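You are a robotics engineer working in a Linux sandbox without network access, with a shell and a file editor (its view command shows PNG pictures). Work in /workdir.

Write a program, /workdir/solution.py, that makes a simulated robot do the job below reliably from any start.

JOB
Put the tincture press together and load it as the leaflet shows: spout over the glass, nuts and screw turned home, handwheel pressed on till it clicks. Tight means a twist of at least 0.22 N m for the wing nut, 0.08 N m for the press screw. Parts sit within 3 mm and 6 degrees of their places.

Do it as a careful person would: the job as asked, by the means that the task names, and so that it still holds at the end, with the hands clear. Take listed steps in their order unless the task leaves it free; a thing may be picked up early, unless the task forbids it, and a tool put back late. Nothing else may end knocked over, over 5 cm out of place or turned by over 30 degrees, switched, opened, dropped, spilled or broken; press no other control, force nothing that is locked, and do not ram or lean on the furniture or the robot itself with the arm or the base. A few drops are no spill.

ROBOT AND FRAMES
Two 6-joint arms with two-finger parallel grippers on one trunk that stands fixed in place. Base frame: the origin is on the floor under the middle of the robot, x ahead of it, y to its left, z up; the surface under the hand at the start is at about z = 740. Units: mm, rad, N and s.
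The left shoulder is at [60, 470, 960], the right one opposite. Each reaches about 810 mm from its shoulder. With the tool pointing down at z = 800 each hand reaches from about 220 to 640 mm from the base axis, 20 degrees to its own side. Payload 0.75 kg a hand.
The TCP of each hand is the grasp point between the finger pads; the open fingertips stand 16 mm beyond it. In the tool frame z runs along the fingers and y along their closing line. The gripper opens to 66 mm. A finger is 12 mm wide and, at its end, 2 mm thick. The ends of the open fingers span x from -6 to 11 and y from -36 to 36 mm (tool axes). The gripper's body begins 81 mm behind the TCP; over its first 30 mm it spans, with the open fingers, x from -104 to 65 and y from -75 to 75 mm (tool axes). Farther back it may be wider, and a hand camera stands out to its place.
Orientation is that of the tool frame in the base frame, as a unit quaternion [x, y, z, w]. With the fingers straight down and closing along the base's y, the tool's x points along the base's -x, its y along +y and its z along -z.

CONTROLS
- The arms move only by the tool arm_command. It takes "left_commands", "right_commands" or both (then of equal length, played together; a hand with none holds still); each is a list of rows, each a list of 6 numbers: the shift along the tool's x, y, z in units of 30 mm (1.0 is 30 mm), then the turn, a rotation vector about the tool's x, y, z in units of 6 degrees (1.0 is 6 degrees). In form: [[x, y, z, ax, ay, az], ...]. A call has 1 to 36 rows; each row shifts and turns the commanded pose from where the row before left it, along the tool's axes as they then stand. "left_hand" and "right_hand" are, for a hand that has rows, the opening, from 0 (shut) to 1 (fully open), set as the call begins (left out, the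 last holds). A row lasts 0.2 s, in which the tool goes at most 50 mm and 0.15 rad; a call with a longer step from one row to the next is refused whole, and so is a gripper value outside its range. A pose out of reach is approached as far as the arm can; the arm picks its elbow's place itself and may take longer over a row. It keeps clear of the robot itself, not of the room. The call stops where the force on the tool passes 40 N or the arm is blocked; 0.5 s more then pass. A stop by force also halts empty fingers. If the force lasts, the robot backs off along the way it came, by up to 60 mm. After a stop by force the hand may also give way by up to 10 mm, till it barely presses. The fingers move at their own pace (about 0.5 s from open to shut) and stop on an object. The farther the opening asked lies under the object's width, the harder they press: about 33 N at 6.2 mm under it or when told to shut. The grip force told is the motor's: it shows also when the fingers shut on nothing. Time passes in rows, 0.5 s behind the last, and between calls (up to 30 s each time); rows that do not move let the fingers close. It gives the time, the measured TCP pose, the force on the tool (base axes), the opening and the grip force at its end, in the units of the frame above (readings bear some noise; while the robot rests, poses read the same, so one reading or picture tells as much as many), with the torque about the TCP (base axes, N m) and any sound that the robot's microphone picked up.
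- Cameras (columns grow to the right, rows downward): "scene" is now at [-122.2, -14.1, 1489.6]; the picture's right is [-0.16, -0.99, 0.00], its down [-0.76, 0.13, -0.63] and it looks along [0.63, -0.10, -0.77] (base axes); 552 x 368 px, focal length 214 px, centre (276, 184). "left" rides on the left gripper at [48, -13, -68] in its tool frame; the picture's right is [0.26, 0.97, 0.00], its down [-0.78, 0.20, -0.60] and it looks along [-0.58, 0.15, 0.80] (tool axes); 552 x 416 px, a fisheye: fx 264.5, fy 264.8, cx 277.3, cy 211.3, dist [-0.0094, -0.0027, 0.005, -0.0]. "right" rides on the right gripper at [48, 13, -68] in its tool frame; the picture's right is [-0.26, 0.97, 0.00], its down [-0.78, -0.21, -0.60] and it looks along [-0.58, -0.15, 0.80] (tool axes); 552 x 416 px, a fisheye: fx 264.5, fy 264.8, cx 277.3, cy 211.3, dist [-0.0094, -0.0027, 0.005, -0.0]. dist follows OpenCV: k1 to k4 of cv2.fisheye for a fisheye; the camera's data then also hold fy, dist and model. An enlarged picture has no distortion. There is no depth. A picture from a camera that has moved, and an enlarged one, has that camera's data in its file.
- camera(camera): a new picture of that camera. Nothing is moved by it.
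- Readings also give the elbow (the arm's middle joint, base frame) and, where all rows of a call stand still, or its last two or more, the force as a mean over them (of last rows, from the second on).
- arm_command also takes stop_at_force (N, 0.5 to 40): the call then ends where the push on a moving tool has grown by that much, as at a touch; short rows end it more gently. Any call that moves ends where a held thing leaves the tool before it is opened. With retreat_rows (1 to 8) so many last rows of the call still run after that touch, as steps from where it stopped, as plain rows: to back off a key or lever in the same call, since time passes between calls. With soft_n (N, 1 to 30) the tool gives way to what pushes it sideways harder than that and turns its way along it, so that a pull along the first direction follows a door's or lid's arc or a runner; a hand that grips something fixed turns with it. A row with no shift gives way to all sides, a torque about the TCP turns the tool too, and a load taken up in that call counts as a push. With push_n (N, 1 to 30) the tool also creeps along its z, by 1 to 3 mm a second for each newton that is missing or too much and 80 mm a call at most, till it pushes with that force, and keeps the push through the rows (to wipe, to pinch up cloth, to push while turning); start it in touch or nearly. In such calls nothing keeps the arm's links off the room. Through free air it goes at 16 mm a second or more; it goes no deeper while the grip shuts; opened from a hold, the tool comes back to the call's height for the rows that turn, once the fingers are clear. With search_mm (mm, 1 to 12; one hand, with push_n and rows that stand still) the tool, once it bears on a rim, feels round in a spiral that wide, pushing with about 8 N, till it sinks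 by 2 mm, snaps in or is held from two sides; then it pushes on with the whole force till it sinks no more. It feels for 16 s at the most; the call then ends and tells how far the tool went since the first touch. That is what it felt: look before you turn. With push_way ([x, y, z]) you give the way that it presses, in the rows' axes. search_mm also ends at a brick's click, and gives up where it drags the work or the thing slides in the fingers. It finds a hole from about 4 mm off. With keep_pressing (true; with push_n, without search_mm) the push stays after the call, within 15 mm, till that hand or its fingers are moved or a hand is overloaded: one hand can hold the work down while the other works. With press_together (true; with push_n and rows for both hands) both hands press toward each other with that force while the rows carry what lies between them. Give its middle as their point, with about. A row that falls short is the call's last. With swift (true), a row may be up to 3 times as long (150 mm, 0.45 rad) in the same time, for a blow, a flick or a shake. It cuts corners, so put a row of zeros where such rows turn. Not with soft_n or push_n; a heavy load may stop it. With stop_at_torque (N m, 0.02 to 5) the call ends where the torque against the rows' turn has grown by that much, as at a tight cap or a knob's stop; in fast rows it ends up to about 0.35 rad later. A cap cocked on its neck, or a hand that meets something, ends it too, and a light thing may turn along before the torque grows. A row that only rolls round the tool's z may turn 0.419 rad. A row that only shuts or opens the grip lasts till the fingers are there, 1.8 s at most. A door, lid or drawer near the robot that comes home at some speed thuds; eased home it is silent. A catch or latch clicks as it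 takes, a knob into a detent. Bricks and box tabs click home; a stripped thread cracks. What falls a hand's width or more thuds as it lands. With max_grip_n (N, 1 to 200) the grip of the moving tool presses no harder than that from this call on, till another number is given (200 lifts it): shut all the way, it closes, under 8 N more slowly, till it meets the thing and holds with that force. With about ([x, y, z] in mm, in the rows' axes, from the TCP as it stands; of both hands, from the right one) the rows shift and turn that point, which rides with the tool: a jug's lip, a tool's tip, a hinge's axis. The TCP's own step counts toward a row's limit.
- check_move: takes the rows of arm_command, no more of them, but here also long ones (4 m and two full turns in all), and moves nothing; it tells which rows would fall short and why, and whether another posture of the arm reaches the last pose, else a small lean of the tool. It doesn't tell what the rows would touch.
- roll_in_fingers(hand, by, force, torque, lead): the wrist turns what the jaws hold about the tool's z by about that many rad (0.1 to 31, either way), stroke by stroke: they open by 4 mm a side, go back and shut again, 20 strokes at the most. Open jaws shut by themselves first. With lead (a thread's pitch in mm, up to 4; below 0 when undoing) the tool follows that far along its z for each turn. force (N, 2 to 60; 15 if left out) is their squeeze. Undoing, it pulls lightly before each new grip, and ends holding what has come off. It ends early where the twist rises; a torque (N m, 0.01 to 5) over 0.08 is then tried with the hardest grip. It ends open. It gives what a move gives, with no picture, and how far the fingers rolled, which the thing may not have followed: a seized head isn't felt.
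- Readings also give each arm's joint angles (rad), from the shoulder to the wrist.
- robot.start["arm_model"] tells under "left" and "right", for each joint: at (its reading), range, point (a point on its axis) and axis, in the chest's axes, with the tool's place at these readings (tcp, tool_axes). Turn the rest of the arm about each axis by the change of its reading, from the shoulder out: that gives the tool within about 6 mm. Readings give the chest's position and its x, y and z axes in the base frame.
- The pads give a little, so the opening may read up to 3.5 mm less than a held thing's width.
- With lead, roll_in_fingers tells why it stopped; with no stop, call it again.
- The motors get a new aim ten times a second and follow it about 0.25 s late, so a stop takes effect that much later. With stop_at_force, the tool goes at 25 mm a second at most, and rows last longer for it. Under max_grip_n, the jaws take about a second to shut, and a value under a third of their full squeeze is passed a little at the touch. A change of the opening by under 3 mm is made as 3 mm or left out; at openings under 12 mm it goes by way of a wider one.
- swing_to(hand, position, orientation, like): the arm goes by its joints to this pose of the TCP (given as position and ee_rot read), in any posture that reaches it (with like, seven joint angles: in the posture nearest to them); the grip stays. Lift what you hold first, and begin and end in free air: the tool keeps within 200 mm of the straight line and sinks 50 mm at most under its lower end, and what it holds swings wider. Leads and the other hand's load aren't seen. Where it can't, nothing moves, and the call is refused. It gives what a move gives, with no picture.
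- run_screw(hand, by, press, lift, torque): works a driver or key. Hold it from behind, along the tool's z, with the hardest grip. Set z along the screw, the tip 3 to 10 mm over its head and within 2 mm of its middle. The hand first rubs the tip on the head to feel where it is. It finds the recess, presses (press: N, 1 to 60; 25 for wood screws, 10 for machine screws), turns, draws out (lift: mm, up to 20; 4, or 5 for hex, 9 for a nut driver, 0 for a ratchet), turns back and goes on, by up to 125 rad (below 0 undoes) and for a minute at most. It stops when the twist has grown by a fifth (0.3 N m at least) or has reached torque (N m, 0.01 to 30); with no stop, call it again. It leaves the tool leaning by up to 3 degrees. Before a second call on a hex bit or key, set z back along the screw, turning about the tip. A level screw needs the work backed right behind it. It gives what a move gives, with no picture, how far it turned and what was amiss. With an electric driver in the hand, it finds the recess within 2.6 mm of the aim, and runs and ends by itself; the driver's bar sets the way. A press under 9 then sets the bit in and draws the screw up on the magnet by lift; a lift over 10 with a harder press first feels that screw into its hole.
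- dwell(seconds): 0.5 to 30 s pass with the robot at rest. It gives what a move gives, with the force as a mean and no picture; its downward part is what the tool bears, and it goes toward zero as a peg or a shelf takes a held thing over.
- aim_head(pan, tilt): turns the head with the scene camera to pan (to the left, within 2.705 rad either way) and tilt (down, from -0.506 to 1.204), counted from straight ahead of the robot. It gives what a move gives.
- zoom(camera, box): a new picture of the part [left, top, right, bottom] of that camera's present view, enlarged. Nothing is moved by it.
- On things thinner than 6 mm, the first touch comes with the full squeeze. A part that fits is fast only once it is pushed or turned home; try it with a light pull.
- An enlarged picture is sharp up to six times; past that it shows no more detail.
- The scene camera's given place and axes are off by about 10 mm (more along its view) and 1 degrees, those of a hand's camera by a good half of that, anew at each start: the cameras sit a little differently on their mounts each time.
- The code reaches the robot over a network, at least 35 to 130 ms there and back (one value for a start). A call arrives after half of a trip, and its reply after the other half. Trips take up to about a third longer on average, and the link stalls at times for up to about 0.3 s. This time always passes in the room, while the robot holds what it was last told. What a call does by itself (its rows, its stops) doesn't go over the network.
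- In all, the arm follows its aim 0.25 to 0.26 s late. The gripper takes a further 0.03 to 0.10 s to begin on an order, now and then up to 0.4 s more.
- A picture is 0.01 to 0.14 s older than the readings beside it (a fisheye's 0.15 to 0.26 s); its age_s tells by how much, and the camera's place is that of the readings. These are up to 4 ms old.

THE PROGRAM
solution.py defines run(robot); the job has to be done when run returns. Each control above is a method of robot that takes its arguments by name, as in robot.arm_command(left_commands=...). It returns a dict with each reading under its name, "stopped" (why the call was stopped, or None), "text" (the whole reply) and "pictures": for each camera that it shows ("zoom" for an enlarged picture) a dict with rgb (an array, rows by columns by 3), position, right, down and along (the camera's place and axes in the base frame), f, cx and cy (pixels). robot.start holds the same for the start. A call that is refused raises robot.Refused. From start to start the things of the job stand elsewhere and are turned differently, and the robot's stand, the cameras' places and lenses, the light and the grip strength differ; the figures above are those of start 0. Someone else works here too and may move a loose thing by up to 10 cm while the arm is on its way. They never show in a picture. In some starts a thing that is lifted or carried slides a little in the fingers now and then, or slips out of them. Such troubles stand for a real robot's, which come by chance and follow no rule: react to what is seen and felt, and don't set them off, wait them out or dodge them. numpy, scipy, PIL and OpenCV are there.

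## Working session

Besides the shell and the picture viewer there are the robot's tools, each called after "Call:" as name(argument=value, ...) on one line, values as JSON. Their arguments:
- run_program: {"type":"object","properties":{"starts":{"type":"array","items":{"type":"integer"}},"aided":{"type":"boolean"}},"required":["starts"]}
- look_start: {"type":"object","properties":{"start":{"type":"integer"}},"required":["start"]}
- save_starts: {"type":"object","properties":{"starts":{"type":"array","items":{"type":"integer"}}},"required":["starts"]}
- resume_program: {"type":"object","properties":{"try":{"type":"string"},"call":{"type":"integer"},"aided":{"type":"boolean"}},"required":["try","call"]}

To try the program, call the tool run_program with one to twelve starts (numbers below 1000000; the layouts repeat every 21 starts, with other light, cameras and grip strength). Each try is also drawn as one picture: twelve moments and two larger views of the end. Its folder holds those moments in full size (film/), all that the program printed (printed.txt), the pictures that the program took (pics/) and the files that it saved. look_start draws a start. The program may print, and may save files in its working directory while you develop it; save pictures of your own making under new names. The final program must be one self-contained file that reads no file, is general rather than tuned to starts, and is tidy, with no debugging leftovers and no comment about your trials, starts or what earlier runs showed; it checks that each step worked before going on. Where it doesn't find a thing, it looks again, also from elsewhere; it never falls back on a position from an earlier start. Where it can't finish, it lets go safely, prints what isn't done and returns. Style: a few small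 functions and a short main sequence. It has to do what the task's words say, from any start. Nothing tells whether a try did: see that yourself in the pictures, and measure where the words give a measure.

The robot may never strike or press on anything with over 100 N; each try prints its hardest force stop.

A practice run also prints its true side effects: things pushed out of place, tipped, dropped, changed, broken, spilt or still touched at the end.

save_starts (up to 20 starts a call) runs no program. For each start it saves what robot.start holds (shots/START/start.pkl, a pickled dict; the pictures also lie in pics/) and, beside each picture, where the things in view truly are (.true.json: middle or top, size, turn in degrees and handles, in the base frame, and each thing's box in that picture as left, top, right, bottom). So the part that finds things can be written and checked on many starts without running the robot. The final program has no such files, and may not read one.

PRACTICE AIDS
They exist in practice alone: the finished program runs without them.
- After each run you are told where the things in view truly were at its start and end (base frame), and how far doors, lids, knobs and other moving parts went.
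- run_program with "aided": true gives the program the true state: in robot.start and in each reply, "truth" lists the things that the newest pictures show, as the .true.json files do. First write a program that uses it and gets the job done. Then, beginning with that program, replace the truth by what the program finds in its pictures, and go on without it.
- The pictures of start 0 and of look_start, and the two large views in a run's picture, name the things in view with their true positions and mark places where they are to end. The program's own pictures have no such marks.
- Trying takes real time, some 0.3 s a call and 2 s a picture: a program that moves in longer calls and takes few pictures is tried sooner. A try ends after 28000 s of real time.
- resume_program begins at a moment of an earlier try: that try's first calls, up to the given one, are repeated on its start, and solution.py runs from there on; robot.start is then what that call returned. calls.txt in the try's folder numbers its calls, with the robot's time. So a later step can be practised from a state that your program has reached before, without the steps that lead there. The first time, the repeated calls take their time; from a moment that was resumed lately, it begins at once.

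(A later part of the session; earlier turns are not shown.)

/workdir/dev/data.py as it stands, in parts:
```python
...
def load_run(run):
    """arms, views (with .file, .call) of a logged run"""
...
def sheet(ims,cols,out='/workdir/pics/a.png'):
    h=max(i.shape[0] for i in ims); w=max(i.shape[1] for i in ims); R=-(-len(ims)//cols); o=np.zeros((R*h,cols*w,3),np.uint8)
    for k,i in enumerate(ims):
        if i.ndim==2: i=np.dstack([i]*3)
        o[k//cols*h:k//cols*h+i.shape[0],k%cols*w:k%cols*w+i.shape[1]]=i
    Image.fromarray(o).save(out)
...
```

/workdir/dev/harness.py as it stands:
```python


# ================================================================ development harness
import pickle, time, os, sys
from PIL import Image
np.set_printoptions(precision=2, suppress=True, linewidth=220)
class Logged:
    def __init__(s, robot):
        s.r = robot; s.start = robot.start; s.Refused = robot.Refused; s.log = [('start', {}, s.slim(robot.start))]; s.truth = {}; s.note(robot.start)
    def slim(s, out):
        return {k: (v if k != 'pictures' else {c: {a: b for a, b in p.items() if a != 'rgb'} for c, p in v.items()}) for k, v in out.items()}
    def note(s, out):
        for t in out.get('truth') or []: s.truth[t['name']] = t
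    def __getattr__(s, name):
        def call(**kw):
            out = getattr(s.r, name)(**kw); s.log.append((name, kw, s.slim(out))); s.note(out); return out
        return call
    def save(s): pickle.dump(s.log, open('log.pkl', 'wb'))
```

```bash
cd /workdir/dev && cat > t12.py <<'E'
from data import *
run='/workdir/runs/017_start14'; arms,views,log=load_run(run)
last=None
for i,(n,k,o) in enumerate(log):
    for t in o.get('truth') or []:
        if 'pan' in t['name'] and (t['centre'],t['yaw'])!=last: last=t['centre'],t['yaw']; print(i+1,last,t['tilt'])
V={v.call:v for v in views}
sheet([(255*V[c].rgb).astype(np.uint8) for c in (79,103,104,111,155,162,181,182)],4)
E
python3 t12.py
```

```text
1 ([410.0, 493.0, 749.0], -85.0) 0
81 ([410.0, 495.0, 749.0], -87.0) 0
82 ([410.0, 496.0, 795.0], -87.0) 0
84 ([444.0, 301.0, 826.0], -14.0) 1
87 ([442.0, 304.0, 814.0], -14.0) 2
88 ([445.0, 302.0, 815.0], -14.0) 1
89 ([445.0, 300.0, 814.0], -13.0) 1
90 ([445.0, 301.0, 814.0], -14.0) 1
93 ([445.0, 301.0, 813.0], -14.0) 1
94 ([443.0, 304.0, 816.0], -14.0) 2
95 ([445.0, 301.0, 813.0], -14.0) 2
96 ([444.0, 304.0, 815.0], -13.0) 1
99 ([444.0, 303.0, 814.0], -14.0) 1
100 ([445.0, 302.0, 812.0], -14.0) 1
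101 ([444.0, 301.0, 815.0], -14.0) 2
102 ([444.0, 303.0, 814.0], -13.0) 2
105 ([445.0, 302.0, 806.0], -13.0) 1
108 ([445.0, 302.0, 805.0], -13.0) 0
185 ([445.0, 303.0, 805.0], -13.0) 0
```

View /workdir/pics/a.png

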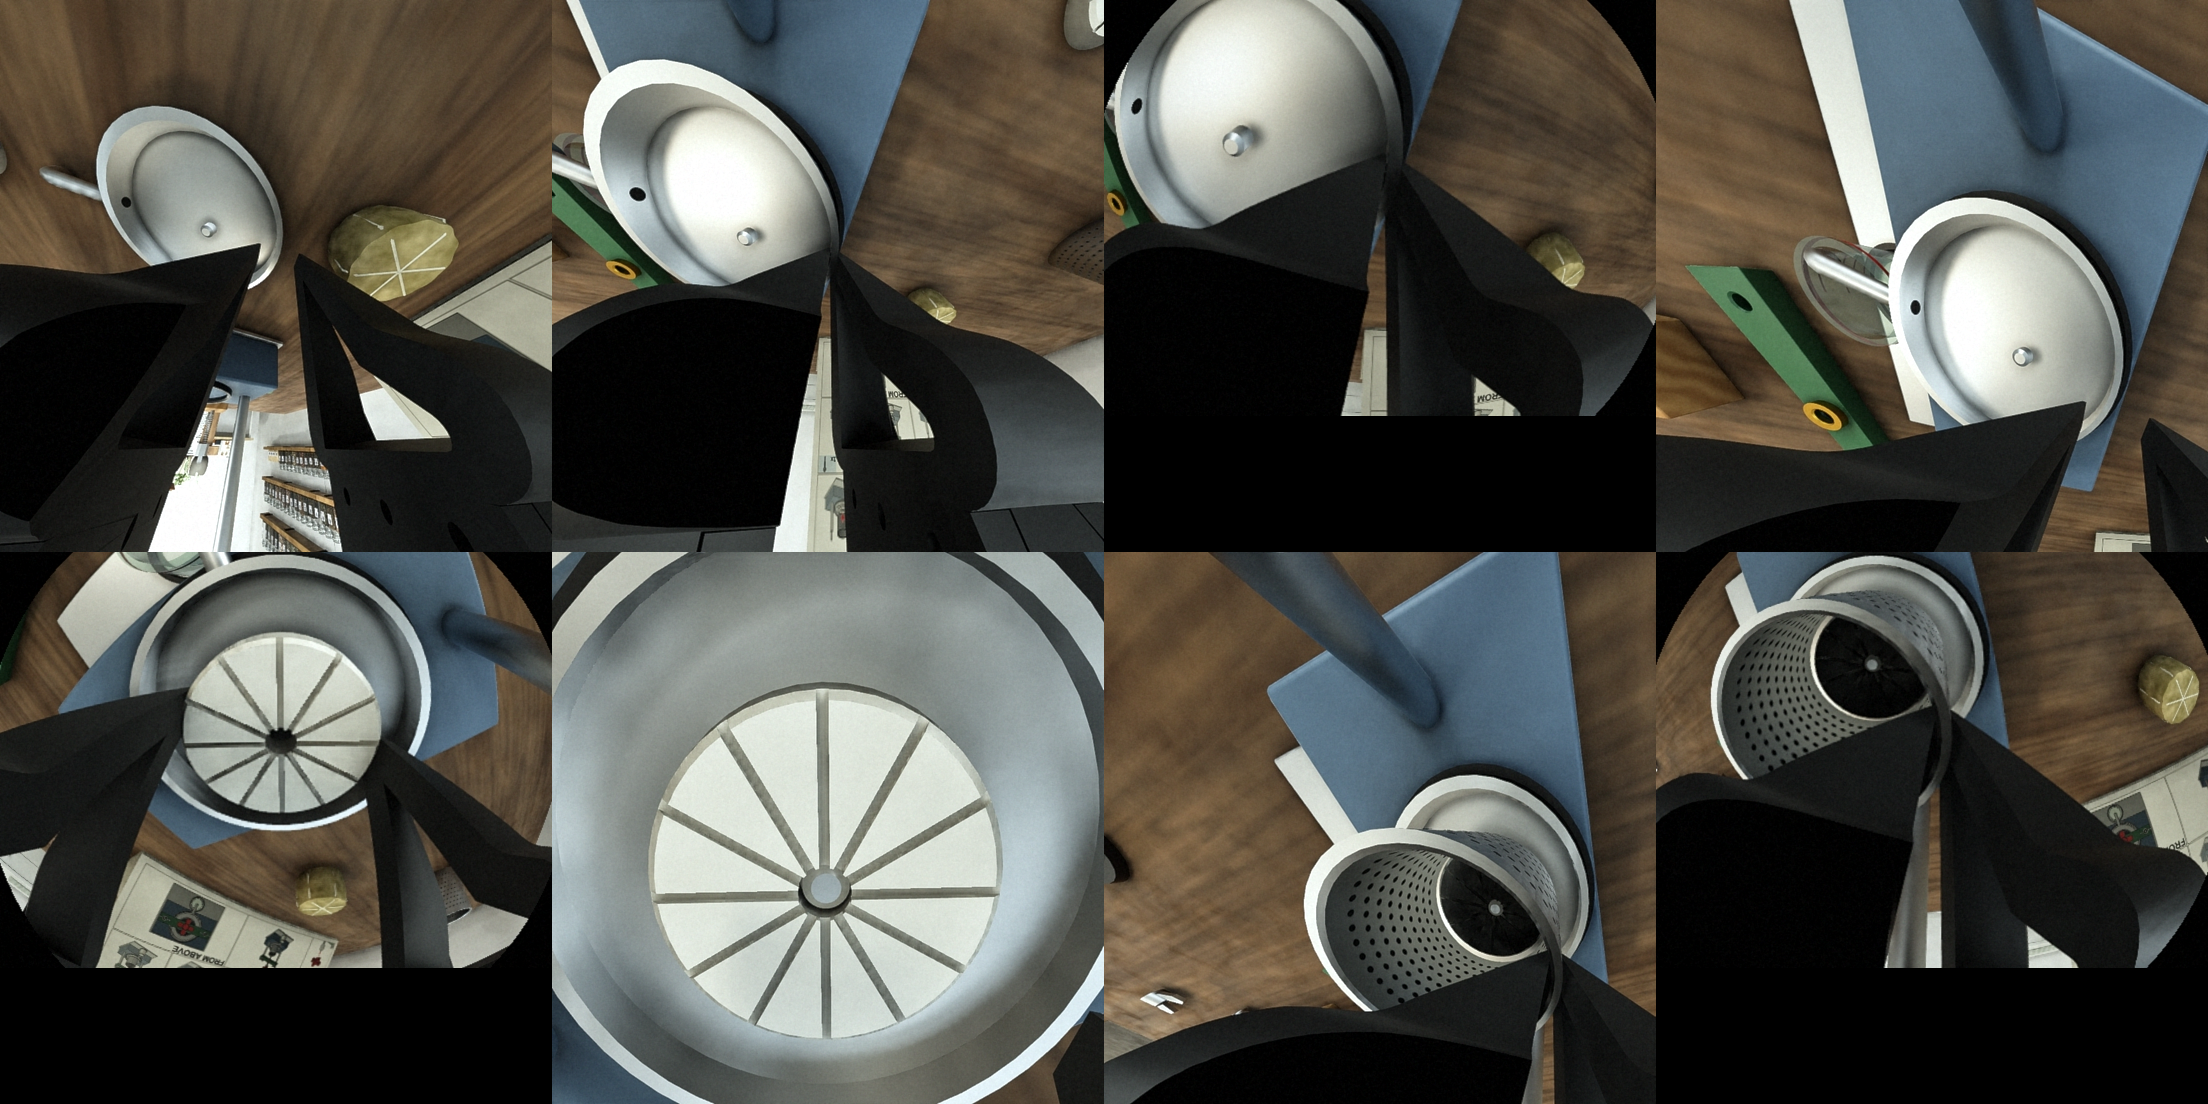

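```bash
cd /workdir && ls && ls src dev runs && wc -l src/* dev/* && cat build.sh && cat src/1_geometry.py src/2_arm.py
```

```text
build.sh
dev
mont.py
pics
runs
shots
solution.py
src
start0
dev:
aid.py
basefits.pkl
cal14.pkl
cal6.py
data.py
dims.py
e1.py
e2.py
e3.py
e4.py
e5.py
e6.py
e6b.py
e7.py
fake.py
fing14.pkl
harness.py
kin.py
lib0.py
m0.py
m1.py
m2.py
m3.py
m4.py
m5.py
m6.py
m7.py
note.py
poses7.pkl
t1.py
t10.py
t11.py
t12.py
t2.py
t3.py
t4.py
t5.py
t6.py
t7.py
t8.py
t9.py
vis.py
x1.py
x2.py
x3.py
x4.py

runs:
002_start0
003_start6
004_start15
005_start6
006_start6
007_start6
008_start6
008_start7
008_start8
009_start6
010_start6
011_start6
012_start6
013_start6
014_start0
014_start11
014_start13
014_start14
014_start15
014_start17
014_start2
014_start3
014_start4
014_start5
014_start7
014_start9
015_start1
015_start14
015_start3
015_start6
016_start1
017_start14

src:
1_geometry.py
2_arm.py
3_camera.py
4_shapes.py
5_vision.py
6_room.py
8_bench.py
9_handling.py
    75 src/1_geometry.py
   157 src/2_arm.py
    24 src/3_camera.py
   225 src/4_shapes.py
   157 src/5_vision.py
    81 src/6_room.py
   114 src/8_bench.py
   181 src/9_handling.py
    22 dev/aid.py
    33 dev/basefits.pkl
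    61 dev/cal14.pkl
    35 dev/cal6.py
    56 dev/data.py
    50 dev/dims.py
    18 dev/e1.py
    33 dev/e2.py
    34 dev/e3.py
    13 dev/e4.py
    23 dev/e5.py
    34 dev/e6.py
    23 dev/e6b.py
    27 dev/e7.py
    21 dev/fake.py
    24 dev/fing14.pkl
    18 dev/harness.py
    27 dev/kin.py
    52 dev/lib0.py
    19 dev/m0.py
    20 dev/m1.py
    82 dev/m2.py
    36 dev/m3.py
    16 dev/m4.py
    29 dev/m5.py
    14 dev/m6.py
    10 dev/m7.py
    14 dev/note.py
  1522 dev/poses7.pkl
    14 dev/t1.py
    10 dev/t10.py
    10 dev/t11.py
     8 dev/t12.py
    22 dev/t2.py
    12 dev/t3.py
    13 dev/t4.py
    28 dev/t5.py
    11 dev/t6.py
    22 dev/t7.py
    11 dev/t8.py
     5 dev/t9.py
    92 dev/vis.py
    35 dev/x1.py
    20 dev/x2.py
    14 dev/x3.py
    24 dev/x4.py
  3731 total
#!/bin/bash
# build.sh [dev files...] : joins the modules (and any development tail) into solution.py
cd /workdir; cat src/*.py > solution.py
if [ $# -gt 0 ]; then cat dev/harness.py >> solution.py; for f in "$@"; do cat dev/$f >> solution.py; done; fi
python3 -c "import solution" && wc -l solution.py
"""Assemble and load the tincture press with two camera-guided arms.

Lengths are in mm and angles in rad. Poses are 4 x 4 matrices, or stacks of them.
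"""
from dataclasses import dataclass, field

import cv2
import numpy as np
from numpy.linalg import inv, norm
from scipy.ndimage import gaussian_filter1d
from scipy.optimize import least_squares
from scipy.spatial import ConvexHull
from scipy.spatial.transform import Rotation

TABLE = 740.0
PI = np.pi
RANDOM = np.random.default_rng(0)


class Setback(Exception):
    """A step did not work; it may after another look."""


# ---------------------------------------------------------------- geometry

def pose(x=0, y=0, z=0, yaw=0, pitch=0, roll=0):
    """A shift followed by turns about z, y and x. Arrays give a stack of poses."""
    v = np.stack(np.broadcast_arrays(x, y, z, yaw, pitch, roll), -1).astype(float)
    T = np.zeros(v.shape[:-1] + (4, 4))
    turns = Rotation.from_euler("ZYX", v.reshape(-1, 6)[:, 3:]).as_matrix()
    T[..., :3, :3] = turns.reshape(v.shape[:-1] + (3, 3))
    T[..., :3, 3], T[..., 3, 3] = v[..., :3], 1
    return T


def twist(v):
    """The pose of a shift and a rotation vector."""
    v = np.asarray(v, float)
    T = np.zeros(v.shape[:-1] + (4, 4))
    T[..., :3, :3] = Rotation.from_rotvec(v[..., 3:]).as_matrix()
    T[..., :3, 3], T[..., 3, 3] = v[..., :3], 1
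    return T


def untwist(T):
    return np.concatenate([T[..., :3, 3], Rotation.from_matrix(T[..., :3, :3]).as_rotvec()], -1)


def place(T, points):
    """Points of shape (n, 3), taken through one pose or a stack of them."""
    return points @ np.swapaxes(T[..., :3, :3], -1, -2) + T[..., None, :3, 3]


def mesh(*axes):
    """Every combination of the values, as one flat array for each axis."""
    return [a.ravel() for a in np.meshgrid(*axes, indexing="ij")]


def around(n):
    return np.arange(n) * 2 * PI / n


def heading(T):
    return np.arctan2(T[..., 1, 0], T[..., 0, 0])


def lean(T):
    return np.arccos(np.clip(T[..., 2, 2], -1, 1))


def apart(A, B):
    """How far two poses differ, at a lever of 50 mm."""
    return norm(untwist(inv(A) @ B) * [1, 1, 1, 50, 50, 50], axis=-1)


# ---------------------------------------------------------------- arms

UPPER_ARM, CROOK, FOREARM, HAND, FINGERTIP, WIDEST = 305.86, 0.196, 300.0, 199.75, 16.0, 66.0
LOWEST_JOINTS = np.array([-2.2, -1.5, 0.5, -1.4, 0.4, -2.98])
HIGHEST_JOINTS = np.array([2.2, 1.17, 2.95, 1.4, 2.12, 2.98])


class Arm:
    """One arm with its camera. Joints and poses are true ones: the readings plus the calibration."""

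    def __init__(self, robot, name):
        self.robot, self.name, self.side = robot, name, 1 if name == "right" else -1
        self.shoulder = np.array([60, -470 * self.side, 960.0])
        self.offsets, self.mount_error = np.zeros(6), np.zeros(6)
        self.sag = np.zeros(6)
        self.take(robot.start)
        self.restart()
        self.lens = Lens(robot.start["pictures"][name])
        self.mount = inv(self.forward(self.read)) @ self.lens.given

    def take(self, reply):
        self.read = np.array(reply[self.name + "_joint angles"])[[0, 1, 3, 4, 5, 6]]
        self.gap = reply[self.name + "_finger_gap"]
        self.force = np.array(reply[self.name + "_force"])
        self.torque = np.array(reply[self.name + "_torque"])
        self.reply = reply

    @property
    def joints(self):
        return self.read + self.offsets

    @property
    def tool(self):
        return self.forward(self.joints)

    @property
    def camera(self):
        """The camera's pose in the tool's frame."""
        return twist(self.mount_error) @ self.mount

    def elbow(self, q):
        return (pose(*self.shoulder, self.side * q[..., 0], q[..., 1] + CROOK)
                @ pose(z=UPPER_ARM, pitch=q[..., 2] - CROOK))

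    def forward(self, q):
        return (self.elbow(q) @ pose(z=FOREARM, yaw=self.side * q[..., 3], pitch=q[..., 4])
                @ pose(z=HAND, yaw=self.side * q[..., 5]))

    def inverse(self, T):
        wrist = T[..., :3, 3] - HAND * T[..., :3, 2] - self.shoulder
        far, waist = norm(wrist, axis=-1), np.arctan2(wrist[..., 1], wrist[..., 0])
        bend = np.arccos(np.clip((far**2 - UPPER_ARM**2 - FOREARM**2) / (2 * UPPER_ARM * FOREARM), -1, 0.962))
        upper = np.arccos(wrist[..., 2] / far) - np.arctan2(FOREARM * np.sin(bend), UPPER_ARM + FOREARM * np.cos(bend))
        M = np.swapaxes(pose(yaw=waist, pitch=upper + bend), -1, -2) @ T
        return np.stack([self.side * waist, upper - CROOK, bend + CROOK,
                         self.side * np.arctan2(M[..., 1, 2], M[..., 0, 2]), lean(M),
                         self.side * np.arctan2(M[..., 2, 1], -M[..., 2, 0])], -1)

    def allows(self, q, spare=0.0):
        read = q - self.offsets
        return np.all((read > LOWEST_JOINTS + spare) & (read < HIGHEST_JOINTS - spare), -1)

    def lag(self, q, way):
        """How far the readings rest from the aim after the joints came along the given way (+1 or -1)."""
        play = np.array([5.5, 4 + 11 * np.sin(max(q[1] + CROOK, 0)), 9, 4, 4, 4]) / 1000
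        return self.sag + [0, 0.003 + play[1], 0.012, 0, 0, 0] - play * way

    def restart(self):
        """Go on from where the arm is, after a move that ended on its own terms."""
        self.plan, self.way = self.read, np.zeros(6)
        self.aim = self.read - self.lag(self.read, 0)

    @property
    def planned(self):
        return self.forward(self.plan + self.offsets)

    def rows(self, path, step=15, turn=0.13):
        """Rows of [shift, turn] that lead gently through the joint angles and take up the joints' play."""
        path, aims = np.vstack([self.plan, path - self.offsets]), [self.aim]
        for here, there in zip(path, path[1:]):
            self.way = np.where(abs(there - here) > 4e-4, np.sign(there - here), self.way)
            aims += [here - self.lag(here, self.way), there - self.lag(there, self.way)]
        aims = resample(np.array(aims), np.arange(len(aims)), np.linspace(0, len(aims) - 1, 8 * len(aims) - 7))
        moves = steps(self.forward(aims))
        cost = np.r_[0, np.cumsum(np.maximum(norm(moves[:, :3], axis=1) / step, norm(moves[:, 3:], axis=1) / turn))]
        ramp = np.arange(int(cost[-1] * 1.05) + 3)
        pace = np.minimum(np.minimum(ramp + 1, ramp[::-1] + 0.5), 2)
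        aims = resample(aims, cost, np.r_[0, np.cumsum(pace)] / pace.sum() * cost[-1])
        self.plan, self.aim = path[-1], aims[-1]
        return np.vstack([steps(self.forward(aims)), np.zeros(6)])

    def send(self, rows, opening=None, **options):
        """Play the rows; whether they ran to their end."""
        scaled = (rows / np.repeat([30, np.radians(6)], 3)).tolist()
        if opening is not None:
            options[self.name + "_hand"] = float(np.clip(opening / WIDEST, 0, 1))
        for first in range(0, len(scaled), 36):
            self.take(self.robot.arm_command(**{self.name + "_commands": scaled[first:first + 36]}, **options))
            if self.reply["stopped"] or "push_n" in options:
                self.restart()
                return not self.reply["stopped"]
        return True

    def fly(self, rows, learn, **options):
        """Play rows in free air and learn from where the soft joints come to rest."""
        if not self.send(rows, **options):
            raise Setback(f"the {self.name} arm was stopped: {self.reply['stopped']}")
        self.sag += learn * np.clip(self.read - self.plan, -0.025, 0.025)

    def glide(self, goal, step=15, **options):
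        """Go along a straight line, into touch if need be."""
        here = self.planned
        move = untwist(inv(here) @ goal)
        count = int(max(norm(move[:3]) / 15, norm(move[3:]) / 0.15)) + 1
        path = self.inverse(here @ twist(np.outer(np.arange(1, count + 1) / count, move)))
        return self.send(self.rows(self.within_limits(path, self.plan), step), **options)

    def within_limits(self, path, first):
        path = np.unwrap(np.vstack([first, path]), axis=0)[1:]
        return np.clip(path, LOWEST_JOINTS + self.offsets, HIGHEST_JOINTS + self.offsets)

    def settle(self, goal, within=1.0):
        """Come down to a pose in free air, each joint from one side, until the readings agree with it."""
        end, above = self.inverse(np.array([goal, pose(z=7) @ goal]))
        if not self.allows(end, -0.02) or abs(end - self.joints).max() > 1:
            raise Setback(f"the {self.name} arm is at the end of its reach")
        run_up = np.where(above > end, 1, -1) * np.clip(abs(above - end), 0.004, 0.06)
        for learn in (1, 0.7, 0.6, 0):
            self.fly(np.vstack([self.rows(end + run_up), self.rows(end)]), 0)
            if apart(self.tool, goal) < within:
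                break
            self.sag += learn * np.clip(self.read - self.plan, -0.025, 0.025)

    def grip(self, opening, force=200):
        return self.send(np.zeros((3, 6)), opening, max_grip_n=force)

    def look(self, points=None):
        """A picture from the hand's camera, enlarged on the given points of the room if they fit into one."""
        if points is not None:
            pixels = self.lens.project(place(inv(self.tool @ self.camera), points))
            pixels = np.clip(pixels, 0, self.lens.size)
            half = max(np.ptp(pixels, axis=0).max() / 2 + 22, 46)
            if half < 190:
                middle = np.clip((pixels.min(0) + pixels.max(0)) / 2, half, self.lens.size - half)
                box = np.r_[middle - half, middle + half].tolist()
                return View(self, self.robot.zoom(camera=self.name, box=box)["pictures"]["zoom"])
        return View(self, self.robot.camera(camera=self.name)["pictures"][self.name])


def steps(poses):
    return untwist(inv(poses[:-1]) @ poses[1:])


def resample(path, marks, wanted):
    return np.stack([np.interp(wanted, marks, column) for column in path.T], -1)
```

```bash
cd /workdir && cat src/3_camera.py src/4_shapes.py
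```

```text
# ---------------------------------------------------------------- cameras

class Lens:
    """The projection of one picture, fisheye or not, and the camera's pose as the robot gives it."""

    def __init__(self, picture):
        self.focal = np.array([picture["f"], picture.get("fy", picture["f"])])
        self.centre = np.array([picture["cx"], picture["cy"]]) - 0.5
        self.size = np.array(picture["rgb"].shape[1::-1])
        self.bulge = picture["dist"] if picture.get("model") == "fisheye" else None
        axes = Rotation.from_matrix(np.transpose([picture[k] for k in ("right", "down", "along")]))
        self.given = twist(np.r_[picture["position"], axes.as_rotvec()])

    def project(self, X):
        if self.bulge is None:
            return self.centre + self.focal * X[..., :2] / np.maximum(X[..., 2:], 1e-3)
        off = np.hypot(X[..., :1], X[..., 1:2]) + 1e-9
        angle = np.minimum(np.arctan2(off, X[..., 2:]), 1.6)
        return self.centre + self.focal * X[..., :2] * angle * np.polyval([*self.bulge[::-1], 1], angle**2) / off

    def shows(self, pixels, margin=3):
        return np.all((pixels >= margin) & (pixels < self.size - 1 - margin), -1)


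# ---------------------------------------------------------------- shapes

def circle(r, z, x=0, y=0, n=48):
    return np.c_[x + r * np.cos(around(n)), y + r * np.sin(around(n)), np.full(n, z)]


def rectangle(x0, x1, y0, y1, z):
    return np.array([(x0, y0, z), (x1, y0, z), (x1, y1, z), (x0, y1, z)], float)


def prism(outline, other_z):
    return np.vstack([outline, outline * [1, 1, 0] + [0, 0, other_z]])


def cylinder(r, z0, z1, x=0, y=0):
    return prism(circle(r, z0, x, y, 20), z1)


def edge(corners, closed=True, far_side=False):
    """Rows of point, direction and a flag for edges that only show where they face away from the eye."""
    corners = np.array(corners, float)
    corners = np.vstack([corners, corners[:1]]) if closed else corners
    marks = np.r_[0, np.cumsum(norm(np.diff(corners, axis=0), axis=1))]
    count = int(2.6 * np.sqrt(marks[-1])) + 1
    wanted = (np.arange(count) + 0.5) / count * marks[-1]
    points = resample(corners, marks, wanted)
    along = resample(corners, marks, wanted + 0.01) - points
    return np.c_[points, along / norm(along, axis=1)[:, None], np.full(count, far_side)]


class Solid:
    """A convex body, with a convex hollow if it has one."""

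    def __init__(self, corners, hollow=None):
        self.corners, self.hollow = np.array(corners, float), None if hollow is None else Solid(hollow)
        self.faces = np.unique(ConvexHull(self.corners).equations.round(4), axis=0)

    def span(self, points, eye, grow):
        """The stretch of each line from a point (0) to the eye (1) that lies inside."""
        room = grow - self.faces[:, 3] - points @ self.faces[:, :3].T
        rate = (eye - points) @ self.faces[:, :3].T + 1e-9
        return (np.where(rate < 0, room / rate, 0).max(1).clip(0, None),
                np.where(rate > 0, room / rate, 1).min(1).clip(None, 1))

    def hides(self, points, eye, grow=-0.4):
        enter, leave = self.span(points, eye, grow)
        if self.hollow is None:
            return enter < leave
        first, last = self.hollow.span(points, eye, -grow)
        return (enter < leave) & ((first > enter) | (last < leave))


def tube(outer, inner, z0, z1, y=0):
    return Solid(cylinder(outer, z0, z1, 0, y), cylinder(inner + 0.2, z0 - 1, z1 + 1, 0, y))


@dataclass
class Grasp:
    tool: np.ndarray    # the tool's pose in the part's frame
    width: float
    opening: float
    firm: bool = True   # fit to mount the part with, not just to shift it on the table


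def grasps(y, z, yaws, floor, width, opening, tilts=(0, 0.2, 0.4, 0.6, 0.8), firm=True):
    """Grasps at a point y from the axis, turned round the axis and tilted, with the fingertips above a floor."""
    yaw, tilt = mesh(yaws, np.unique(np.r_[tilts, np.negative(tilts)]))
    depth = np.minimum((z - floor - 6 * abs(np.sin(tilt))) / np.cos(tilt), 12)
    tools = pose(z=z, yaw=yaw) @ pose(y=y, pitch=PI + tilt) @ pose(x=-2, z=depth - FINGERTIP)
    return [Grasp(tool, width, opening, firm) for tool in tools]


@dataclass
class Shape:
    """What a part looks like and how it is held. Its origin is the middle of its underside."""
    name: str
    colour: str
    solids: list
    edges: list
    rounds: list = field(default_factory=list)      # radius, from z, to z, x, y of upright cylinders
    grasps: list = field(default_factory=list)
    turns: int = 0                                  # its symmetry about z; 0 for a round part
    rests: list = field(default_factory=lambda: [np.eye(4)])
    squeeze: float = 200
    support: float = 0.55                           # the share of its edges that a good picture shows

    def __post_init__(self):
        self.edges = np.vstack(self.edges)
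        self.corners = np.vstack([solid.corners for solid in self.solids])
        self.height = self.corners[:, 2].max()
        self.radius = norm(self.corners[:, :2], axis=1).max()

    def middle(self, T):
        """The frame at the middle of the shape at T, with the room's axes."""
        return pose(*place(T, np.array([[0, 0, self.height / 2]]))[0])

    def yaws(self, step):
        """The turns about z that look different."""
        return np.arange(0, 2 * PI / self.turns - 1e-6, step) if self.turns else np.zeros(1)

    def outline(self, eye):
        """The points and directions of the edges that an eye in the shape's frame sees."""
        rows = [self.edges]
        for r, z0, z1, x, y in self.rounds:
            towards = eye[:2] - [x, y]
            for side in (-1, 1):
                a = np.arctan2(towards[1], towards[0]) + side * np.arccos(r / max(norm(towards), r))
                rows.append(edge([(x + r * np.cos(a), y + r * np.sin(a), z) for z in (z0, z1)], False))
        rows = np.vstack(rows)
        faces_eye = np.sum((eye - rows[:, :3]) * np.cross(rows[:, 3:6], [0, 0, 1]), 1) > 0
        rows = rows[~(faces_eye & (rows[:, 6] > 0))]
        rows = rows[~self.hides(rows[:, :3], eye)]
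        return rows[:, :3], rows[:, 3:6]

    def hides(self, points, eye, grow=-0.4):
        return np.any([solid.hides(points, eye, grow) for solid in self.solids], 0) & (self.colour != "clear")


def rim_edges(outer, inner, z0, z1, y):
    return [edge(circle(outer, z0, 0, y)), edge(circle(outer, z1, 0, y), far_side=True),
            edge(circle(inner, z0, 0, y)), edge(circle(inner, z1, 0, y)[::-1], far_side=True)]


AXIS_Y, GLASS_Y, POSTS = 26.8, -57.6, (-75, 75)
BLOCK = rectangle(-93.8, 93.8, -30, 83.4, 53.9)
WING = np.array([(8.5, 0, 2.1), (12, 0, 4.2), (20, 0, 12), (20, 0, 21), (14, 0, 22), (7, 0, 11)])
WINGS = [WING * [side, 1, 1] for side in (-1, 1)]
SPOKE = np.array([(11, -6, 19), (23, -8, 19), (29, -4.5, 19), (29, 4.5, 19), (23, 8, 19), (11, 6, 19)], float)
SPOKES = place(pose(yaw=around(4)), SPOKE)
HEXAGON = place(pose(yaw=PI / 6), circle(12.7, 102, n=6))
ANY_WAY = around(24)

BASE = Shape(
    "base", "blue", turns=1,
    solids=[Solid(prism(BLOCK, 6)), Solid(prism(rectangle(-100, 100, -86, 86, 6), 0))]
    + [Solid(cylinder(r, 55, top, x, AXIS_Y)) for x in POSTS for r, top in ((7, 175), (4, 209))]
    + [tube(55.3, 50.5, 55, 59, y=AXIS_Y), tube(25.5, 21.7, 7, 10.5, y=GLASS_Y)],
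    edges=[edge(BLOCK), edge(BLOCK * [1, 1, 0] + [0, 0, 8.5]), edge(rectangle(-100, 100, -86, 86, 6))]
    + [edge([corner, corner * [1, 1, 0] + [0, 0, 8]], False) for corner in BLOCK]
    + rim_edges(55.3, 50.5, 55.5, 59.3, AXIS_Y) + rim_edges(25.5, 21.8, 7.4, 10.8, GLASS_Y)
    + [edge(circle(r, z, x, AXIS_Y)) for x in POSTS for r, z in ((7, 55), (7, 175), (3, 209))],
    rounds=[(r, z0, z1, x, AXIS_Y) for x in POSTS for r, z0, z1 in ((7, 55, 175), (4, 175, 207))])
GLASS = Shape(
    "glass", "clear",
    solids=[Solid(cylinder(21, 0, 44))],
    edges=[edge(circle(r, z)) for r, z in ((21, 44), (17.7, 44), (21, 0.5))]
    + [edge(circle(21, z)[::-1], far_side=True) for z in (38.4, 40.6)], rounds=[(21, 2, 42, 0, 0)],
    grasps=grasps(0, 33, ANY_WAY, 23, 42, 62))
PAN = Shape(
    "pan", "bright", turns=1,
    solids=[Solid(cylinder(50, 0, 3)), tube(50, 46.2, 3, 18), Solid(cylinder(3.7, 3, 13)),
            Solid(prism(rectangle(-3.5, 3.5, -84, -50, 10), 3))],
    edges=[edge(circle(50, 18)), edge(circle(46.2, 18)), edge(circle(2.6, 13))]
    + [edge([(x, -52, 7), (x, -80, 7)], False) for x in (-3.5, 3.5)],
    grasps=grasps(48, 13, ANY_WAY[np.cos(ANY_WAY) > -0.85], 6.5, 4, 24)
    + grasps(-48, 13, ANY_WAY[np.cos(ANY_WAY) < 0.85], 6.5, 4, 24))
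DISC = Shape(
    "disc", "bright",
    solids=[tube(29, 4.2, 0, 10)],
    edges=[edge(circle(29, 8.8)), edge(circle(29, 0)), edge(circle(4.4, 10))],
    grasps=grasps(0, 7, ANY_WAY, 2, 58, 66))
SLEEVE = Shape(
    "sleeve", "bright",
    solids=[tube(33, 29.5, 0, 65)],
    edges=[edge(circle(33, 65)), edge(circle(29.5, 63.8))], rounds=[(33, 2, 63, 0, 0)],
    grasps=grasps(31.3, 57, ANY_WAY, 45, 3.5, 24) + grasps(-31.3, 57, ANY_WAY, 45, 3.5, 24))
BUNDLE = Shape(
    "bundle", "herb", squeeze=5, support=0.4,
    solids=[Solid(cylinder(26, 0, 40))],
    edges=[edge(circle(24.5, 40))], rounds=[(26.5, 8, 32, 0, 0)],
    grasps=grasps(0, 32, ANY_WAY, 24, 53, 66))
PLATE = Shape(
    "plate", "dark",
    solids=[Solid(cylinder(29, 0, 7.7)), Solid(cylinder(12, 7, 34))],
    edges=[edge(circle(29, 7.7)), edge(circle(29, 0.3)), edge(circle(12, 34)), edge(circle(9, 34))],
    rounds=[(12, 8, 33, 0, 0)],
    grasps=grasps(0, 27, ANY_WAY, 17, 24, 46))
BAR = Shape(
    "crossbar", "green", turns=2,
    solids=[Solid(prism(rectangle(-92, 92, -15, 15, 16), 0)), Solid(cylinder(12, 16, 22))],
    edges=[edge(rectangle(-92, 92, -15, 15, 16)), edge(rectangle(-92, 92, -15, 15, 0)),
           edge(circle(12, 22)), edge(circle(7.3, 22)), edge(circle(12, 16))]
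    + [edge(circle(r, z, x)) for x in POSTS for r, z in ((5.5, 16), (4.5, 15))],
    grasps=grasps(0, 10, around(2), 3, 30, 54) + grasps(0, 20, ANY_WAY, 17, 24, 44, (0.4, 0.55, 0.7), False))
NUT = Shape(
    "wing nut", "bright", turns=2, rests=[pose(z=8.5, roll=PI / 2) @ pose(z=-11), np.eye(4)],
    solids=[Solid(cylinder(8.5, 0, 11))] + [Solid(np.vstack([w + [0, 1.75, 0], w - [0, 1.75, 0]])) for w in WINGS],
    edges=[edge(circle(r, z)) for r in (8.5, 5.1) for z in (0, 11.1)]
    + [edge(w[k:k + 2] + [0, y, 0], False) for w in WINGS for y in (-1.75, 1.75) for k in range(5)],
    rounds=[(8.45, 0, 11, 0, 0)],
    grasps=grasps(0, 8, around(2), 2.5, 17, 40, [0])
    + [Grasp(pose(z=16.5, yaw=yaw) @ pose(pitch=PI + tilt) @ pose(x=-2, z=depth - FINGERTIP), 40, 58, False)
       for yaw in (PI / 2, -PI / 2) for side in (-1, 1) for tilt, depth in
       side * np.array([(0, 10), (0.4, 8), (0.7, 3), (0.8, 3), (0.9, 3), (1.2, 4), (1.57, 6)]) * [1, side]])
SCREW = Shape(
    "press screw", "bright", turns=2,
    solids=[Solid(prism(HEXAGON, 86)), Solid(prism(rectangle(-4, 4, -4, 4, 110), 102)),
            Solid(cylinder(5.8, 42, 86)), Solid(cylinder(4.5, 0, 42))],
    edges=[edge(HEXAGON), edge(HEXAGON - [0, 0, 16]), edge(rectangle(-4, 4, -4, 4, 109)),
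           edge(rectangle(-4, 4, -4, 4, 102))]
    + [edge([corner, corner - [0, 0, 16]], False) for corner in HEXAGON],
    rounds=[(5.8, 43, 85, 0, 0), (4.5, 2, 41, 0, 0)],
    grasps=grasps(0, 96, around(6) + PI / 2, 87, 22, 44))
WHEEL = Shape(
    "handwheel", "red", turns=4,
    solids=[Solid(cylinder(11, 0, 20))] + [Solid(prism(spoke, 9)) for spoke in SPOKES],
    edges=[edge(circle(10, 20)), edge(circle(11, 0))]
    + [edge(spoke - [0, 0, 1], False, True) for spoke in SPOKES] + [edge(spoke - [0, 0, 10], False) for spoke in SPOKES],
    grasps=grasps(0, 14, around(4), 7, 58, 66))
HOLDER = Shape(
    "holder", "pine", turns=4,
    solids=[Solid(prism(rectangle(-30, 30, -30, 30, 40), 0))],
    edges=[edge(rectangle(-30, 30, -30, 30, 40)), edge(rectangle(-30, 30, -30, 30, 0))]
    + [edge([corner, corner - [0, 0, 40]], False) for corner in rectangle(-30, 30, -30, 30, 40)])

FINGER = np.array([(x, y, z) for z, xs, ys in ((15.7, (-0.7, 9.5), (0, 1.5)), (-41, (-22, 26), (4, 22)),
                                               (-48, (-26, 30), (4, 28)), (-71, (-20, 24), (5, 29)))
                   for x in xs for y in ys], float)
FINGERS = [Solid(FINGER * [1, side, 1]) for side in (-1, 1)]
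FINGER_LINE = np.array([(-12.7, 2.7, -18.3), (-0.7, 0, 15.7), (9.5, 0, 15.4), (9.5, 1.2, 15.4), (19.1, 12, -23.3)])
OPEN_FINGERS = Shape(
    "fingers", "dark", solids=[Solid(cylinder(1, 0, 1))],
    edges=[edge((FINGER_LINE[k:k + 2] + [0, WIDEST / 2, 0]) * [1, side, 1], False) for k in (0, 1, 3) for side in (-1, 1)])
```

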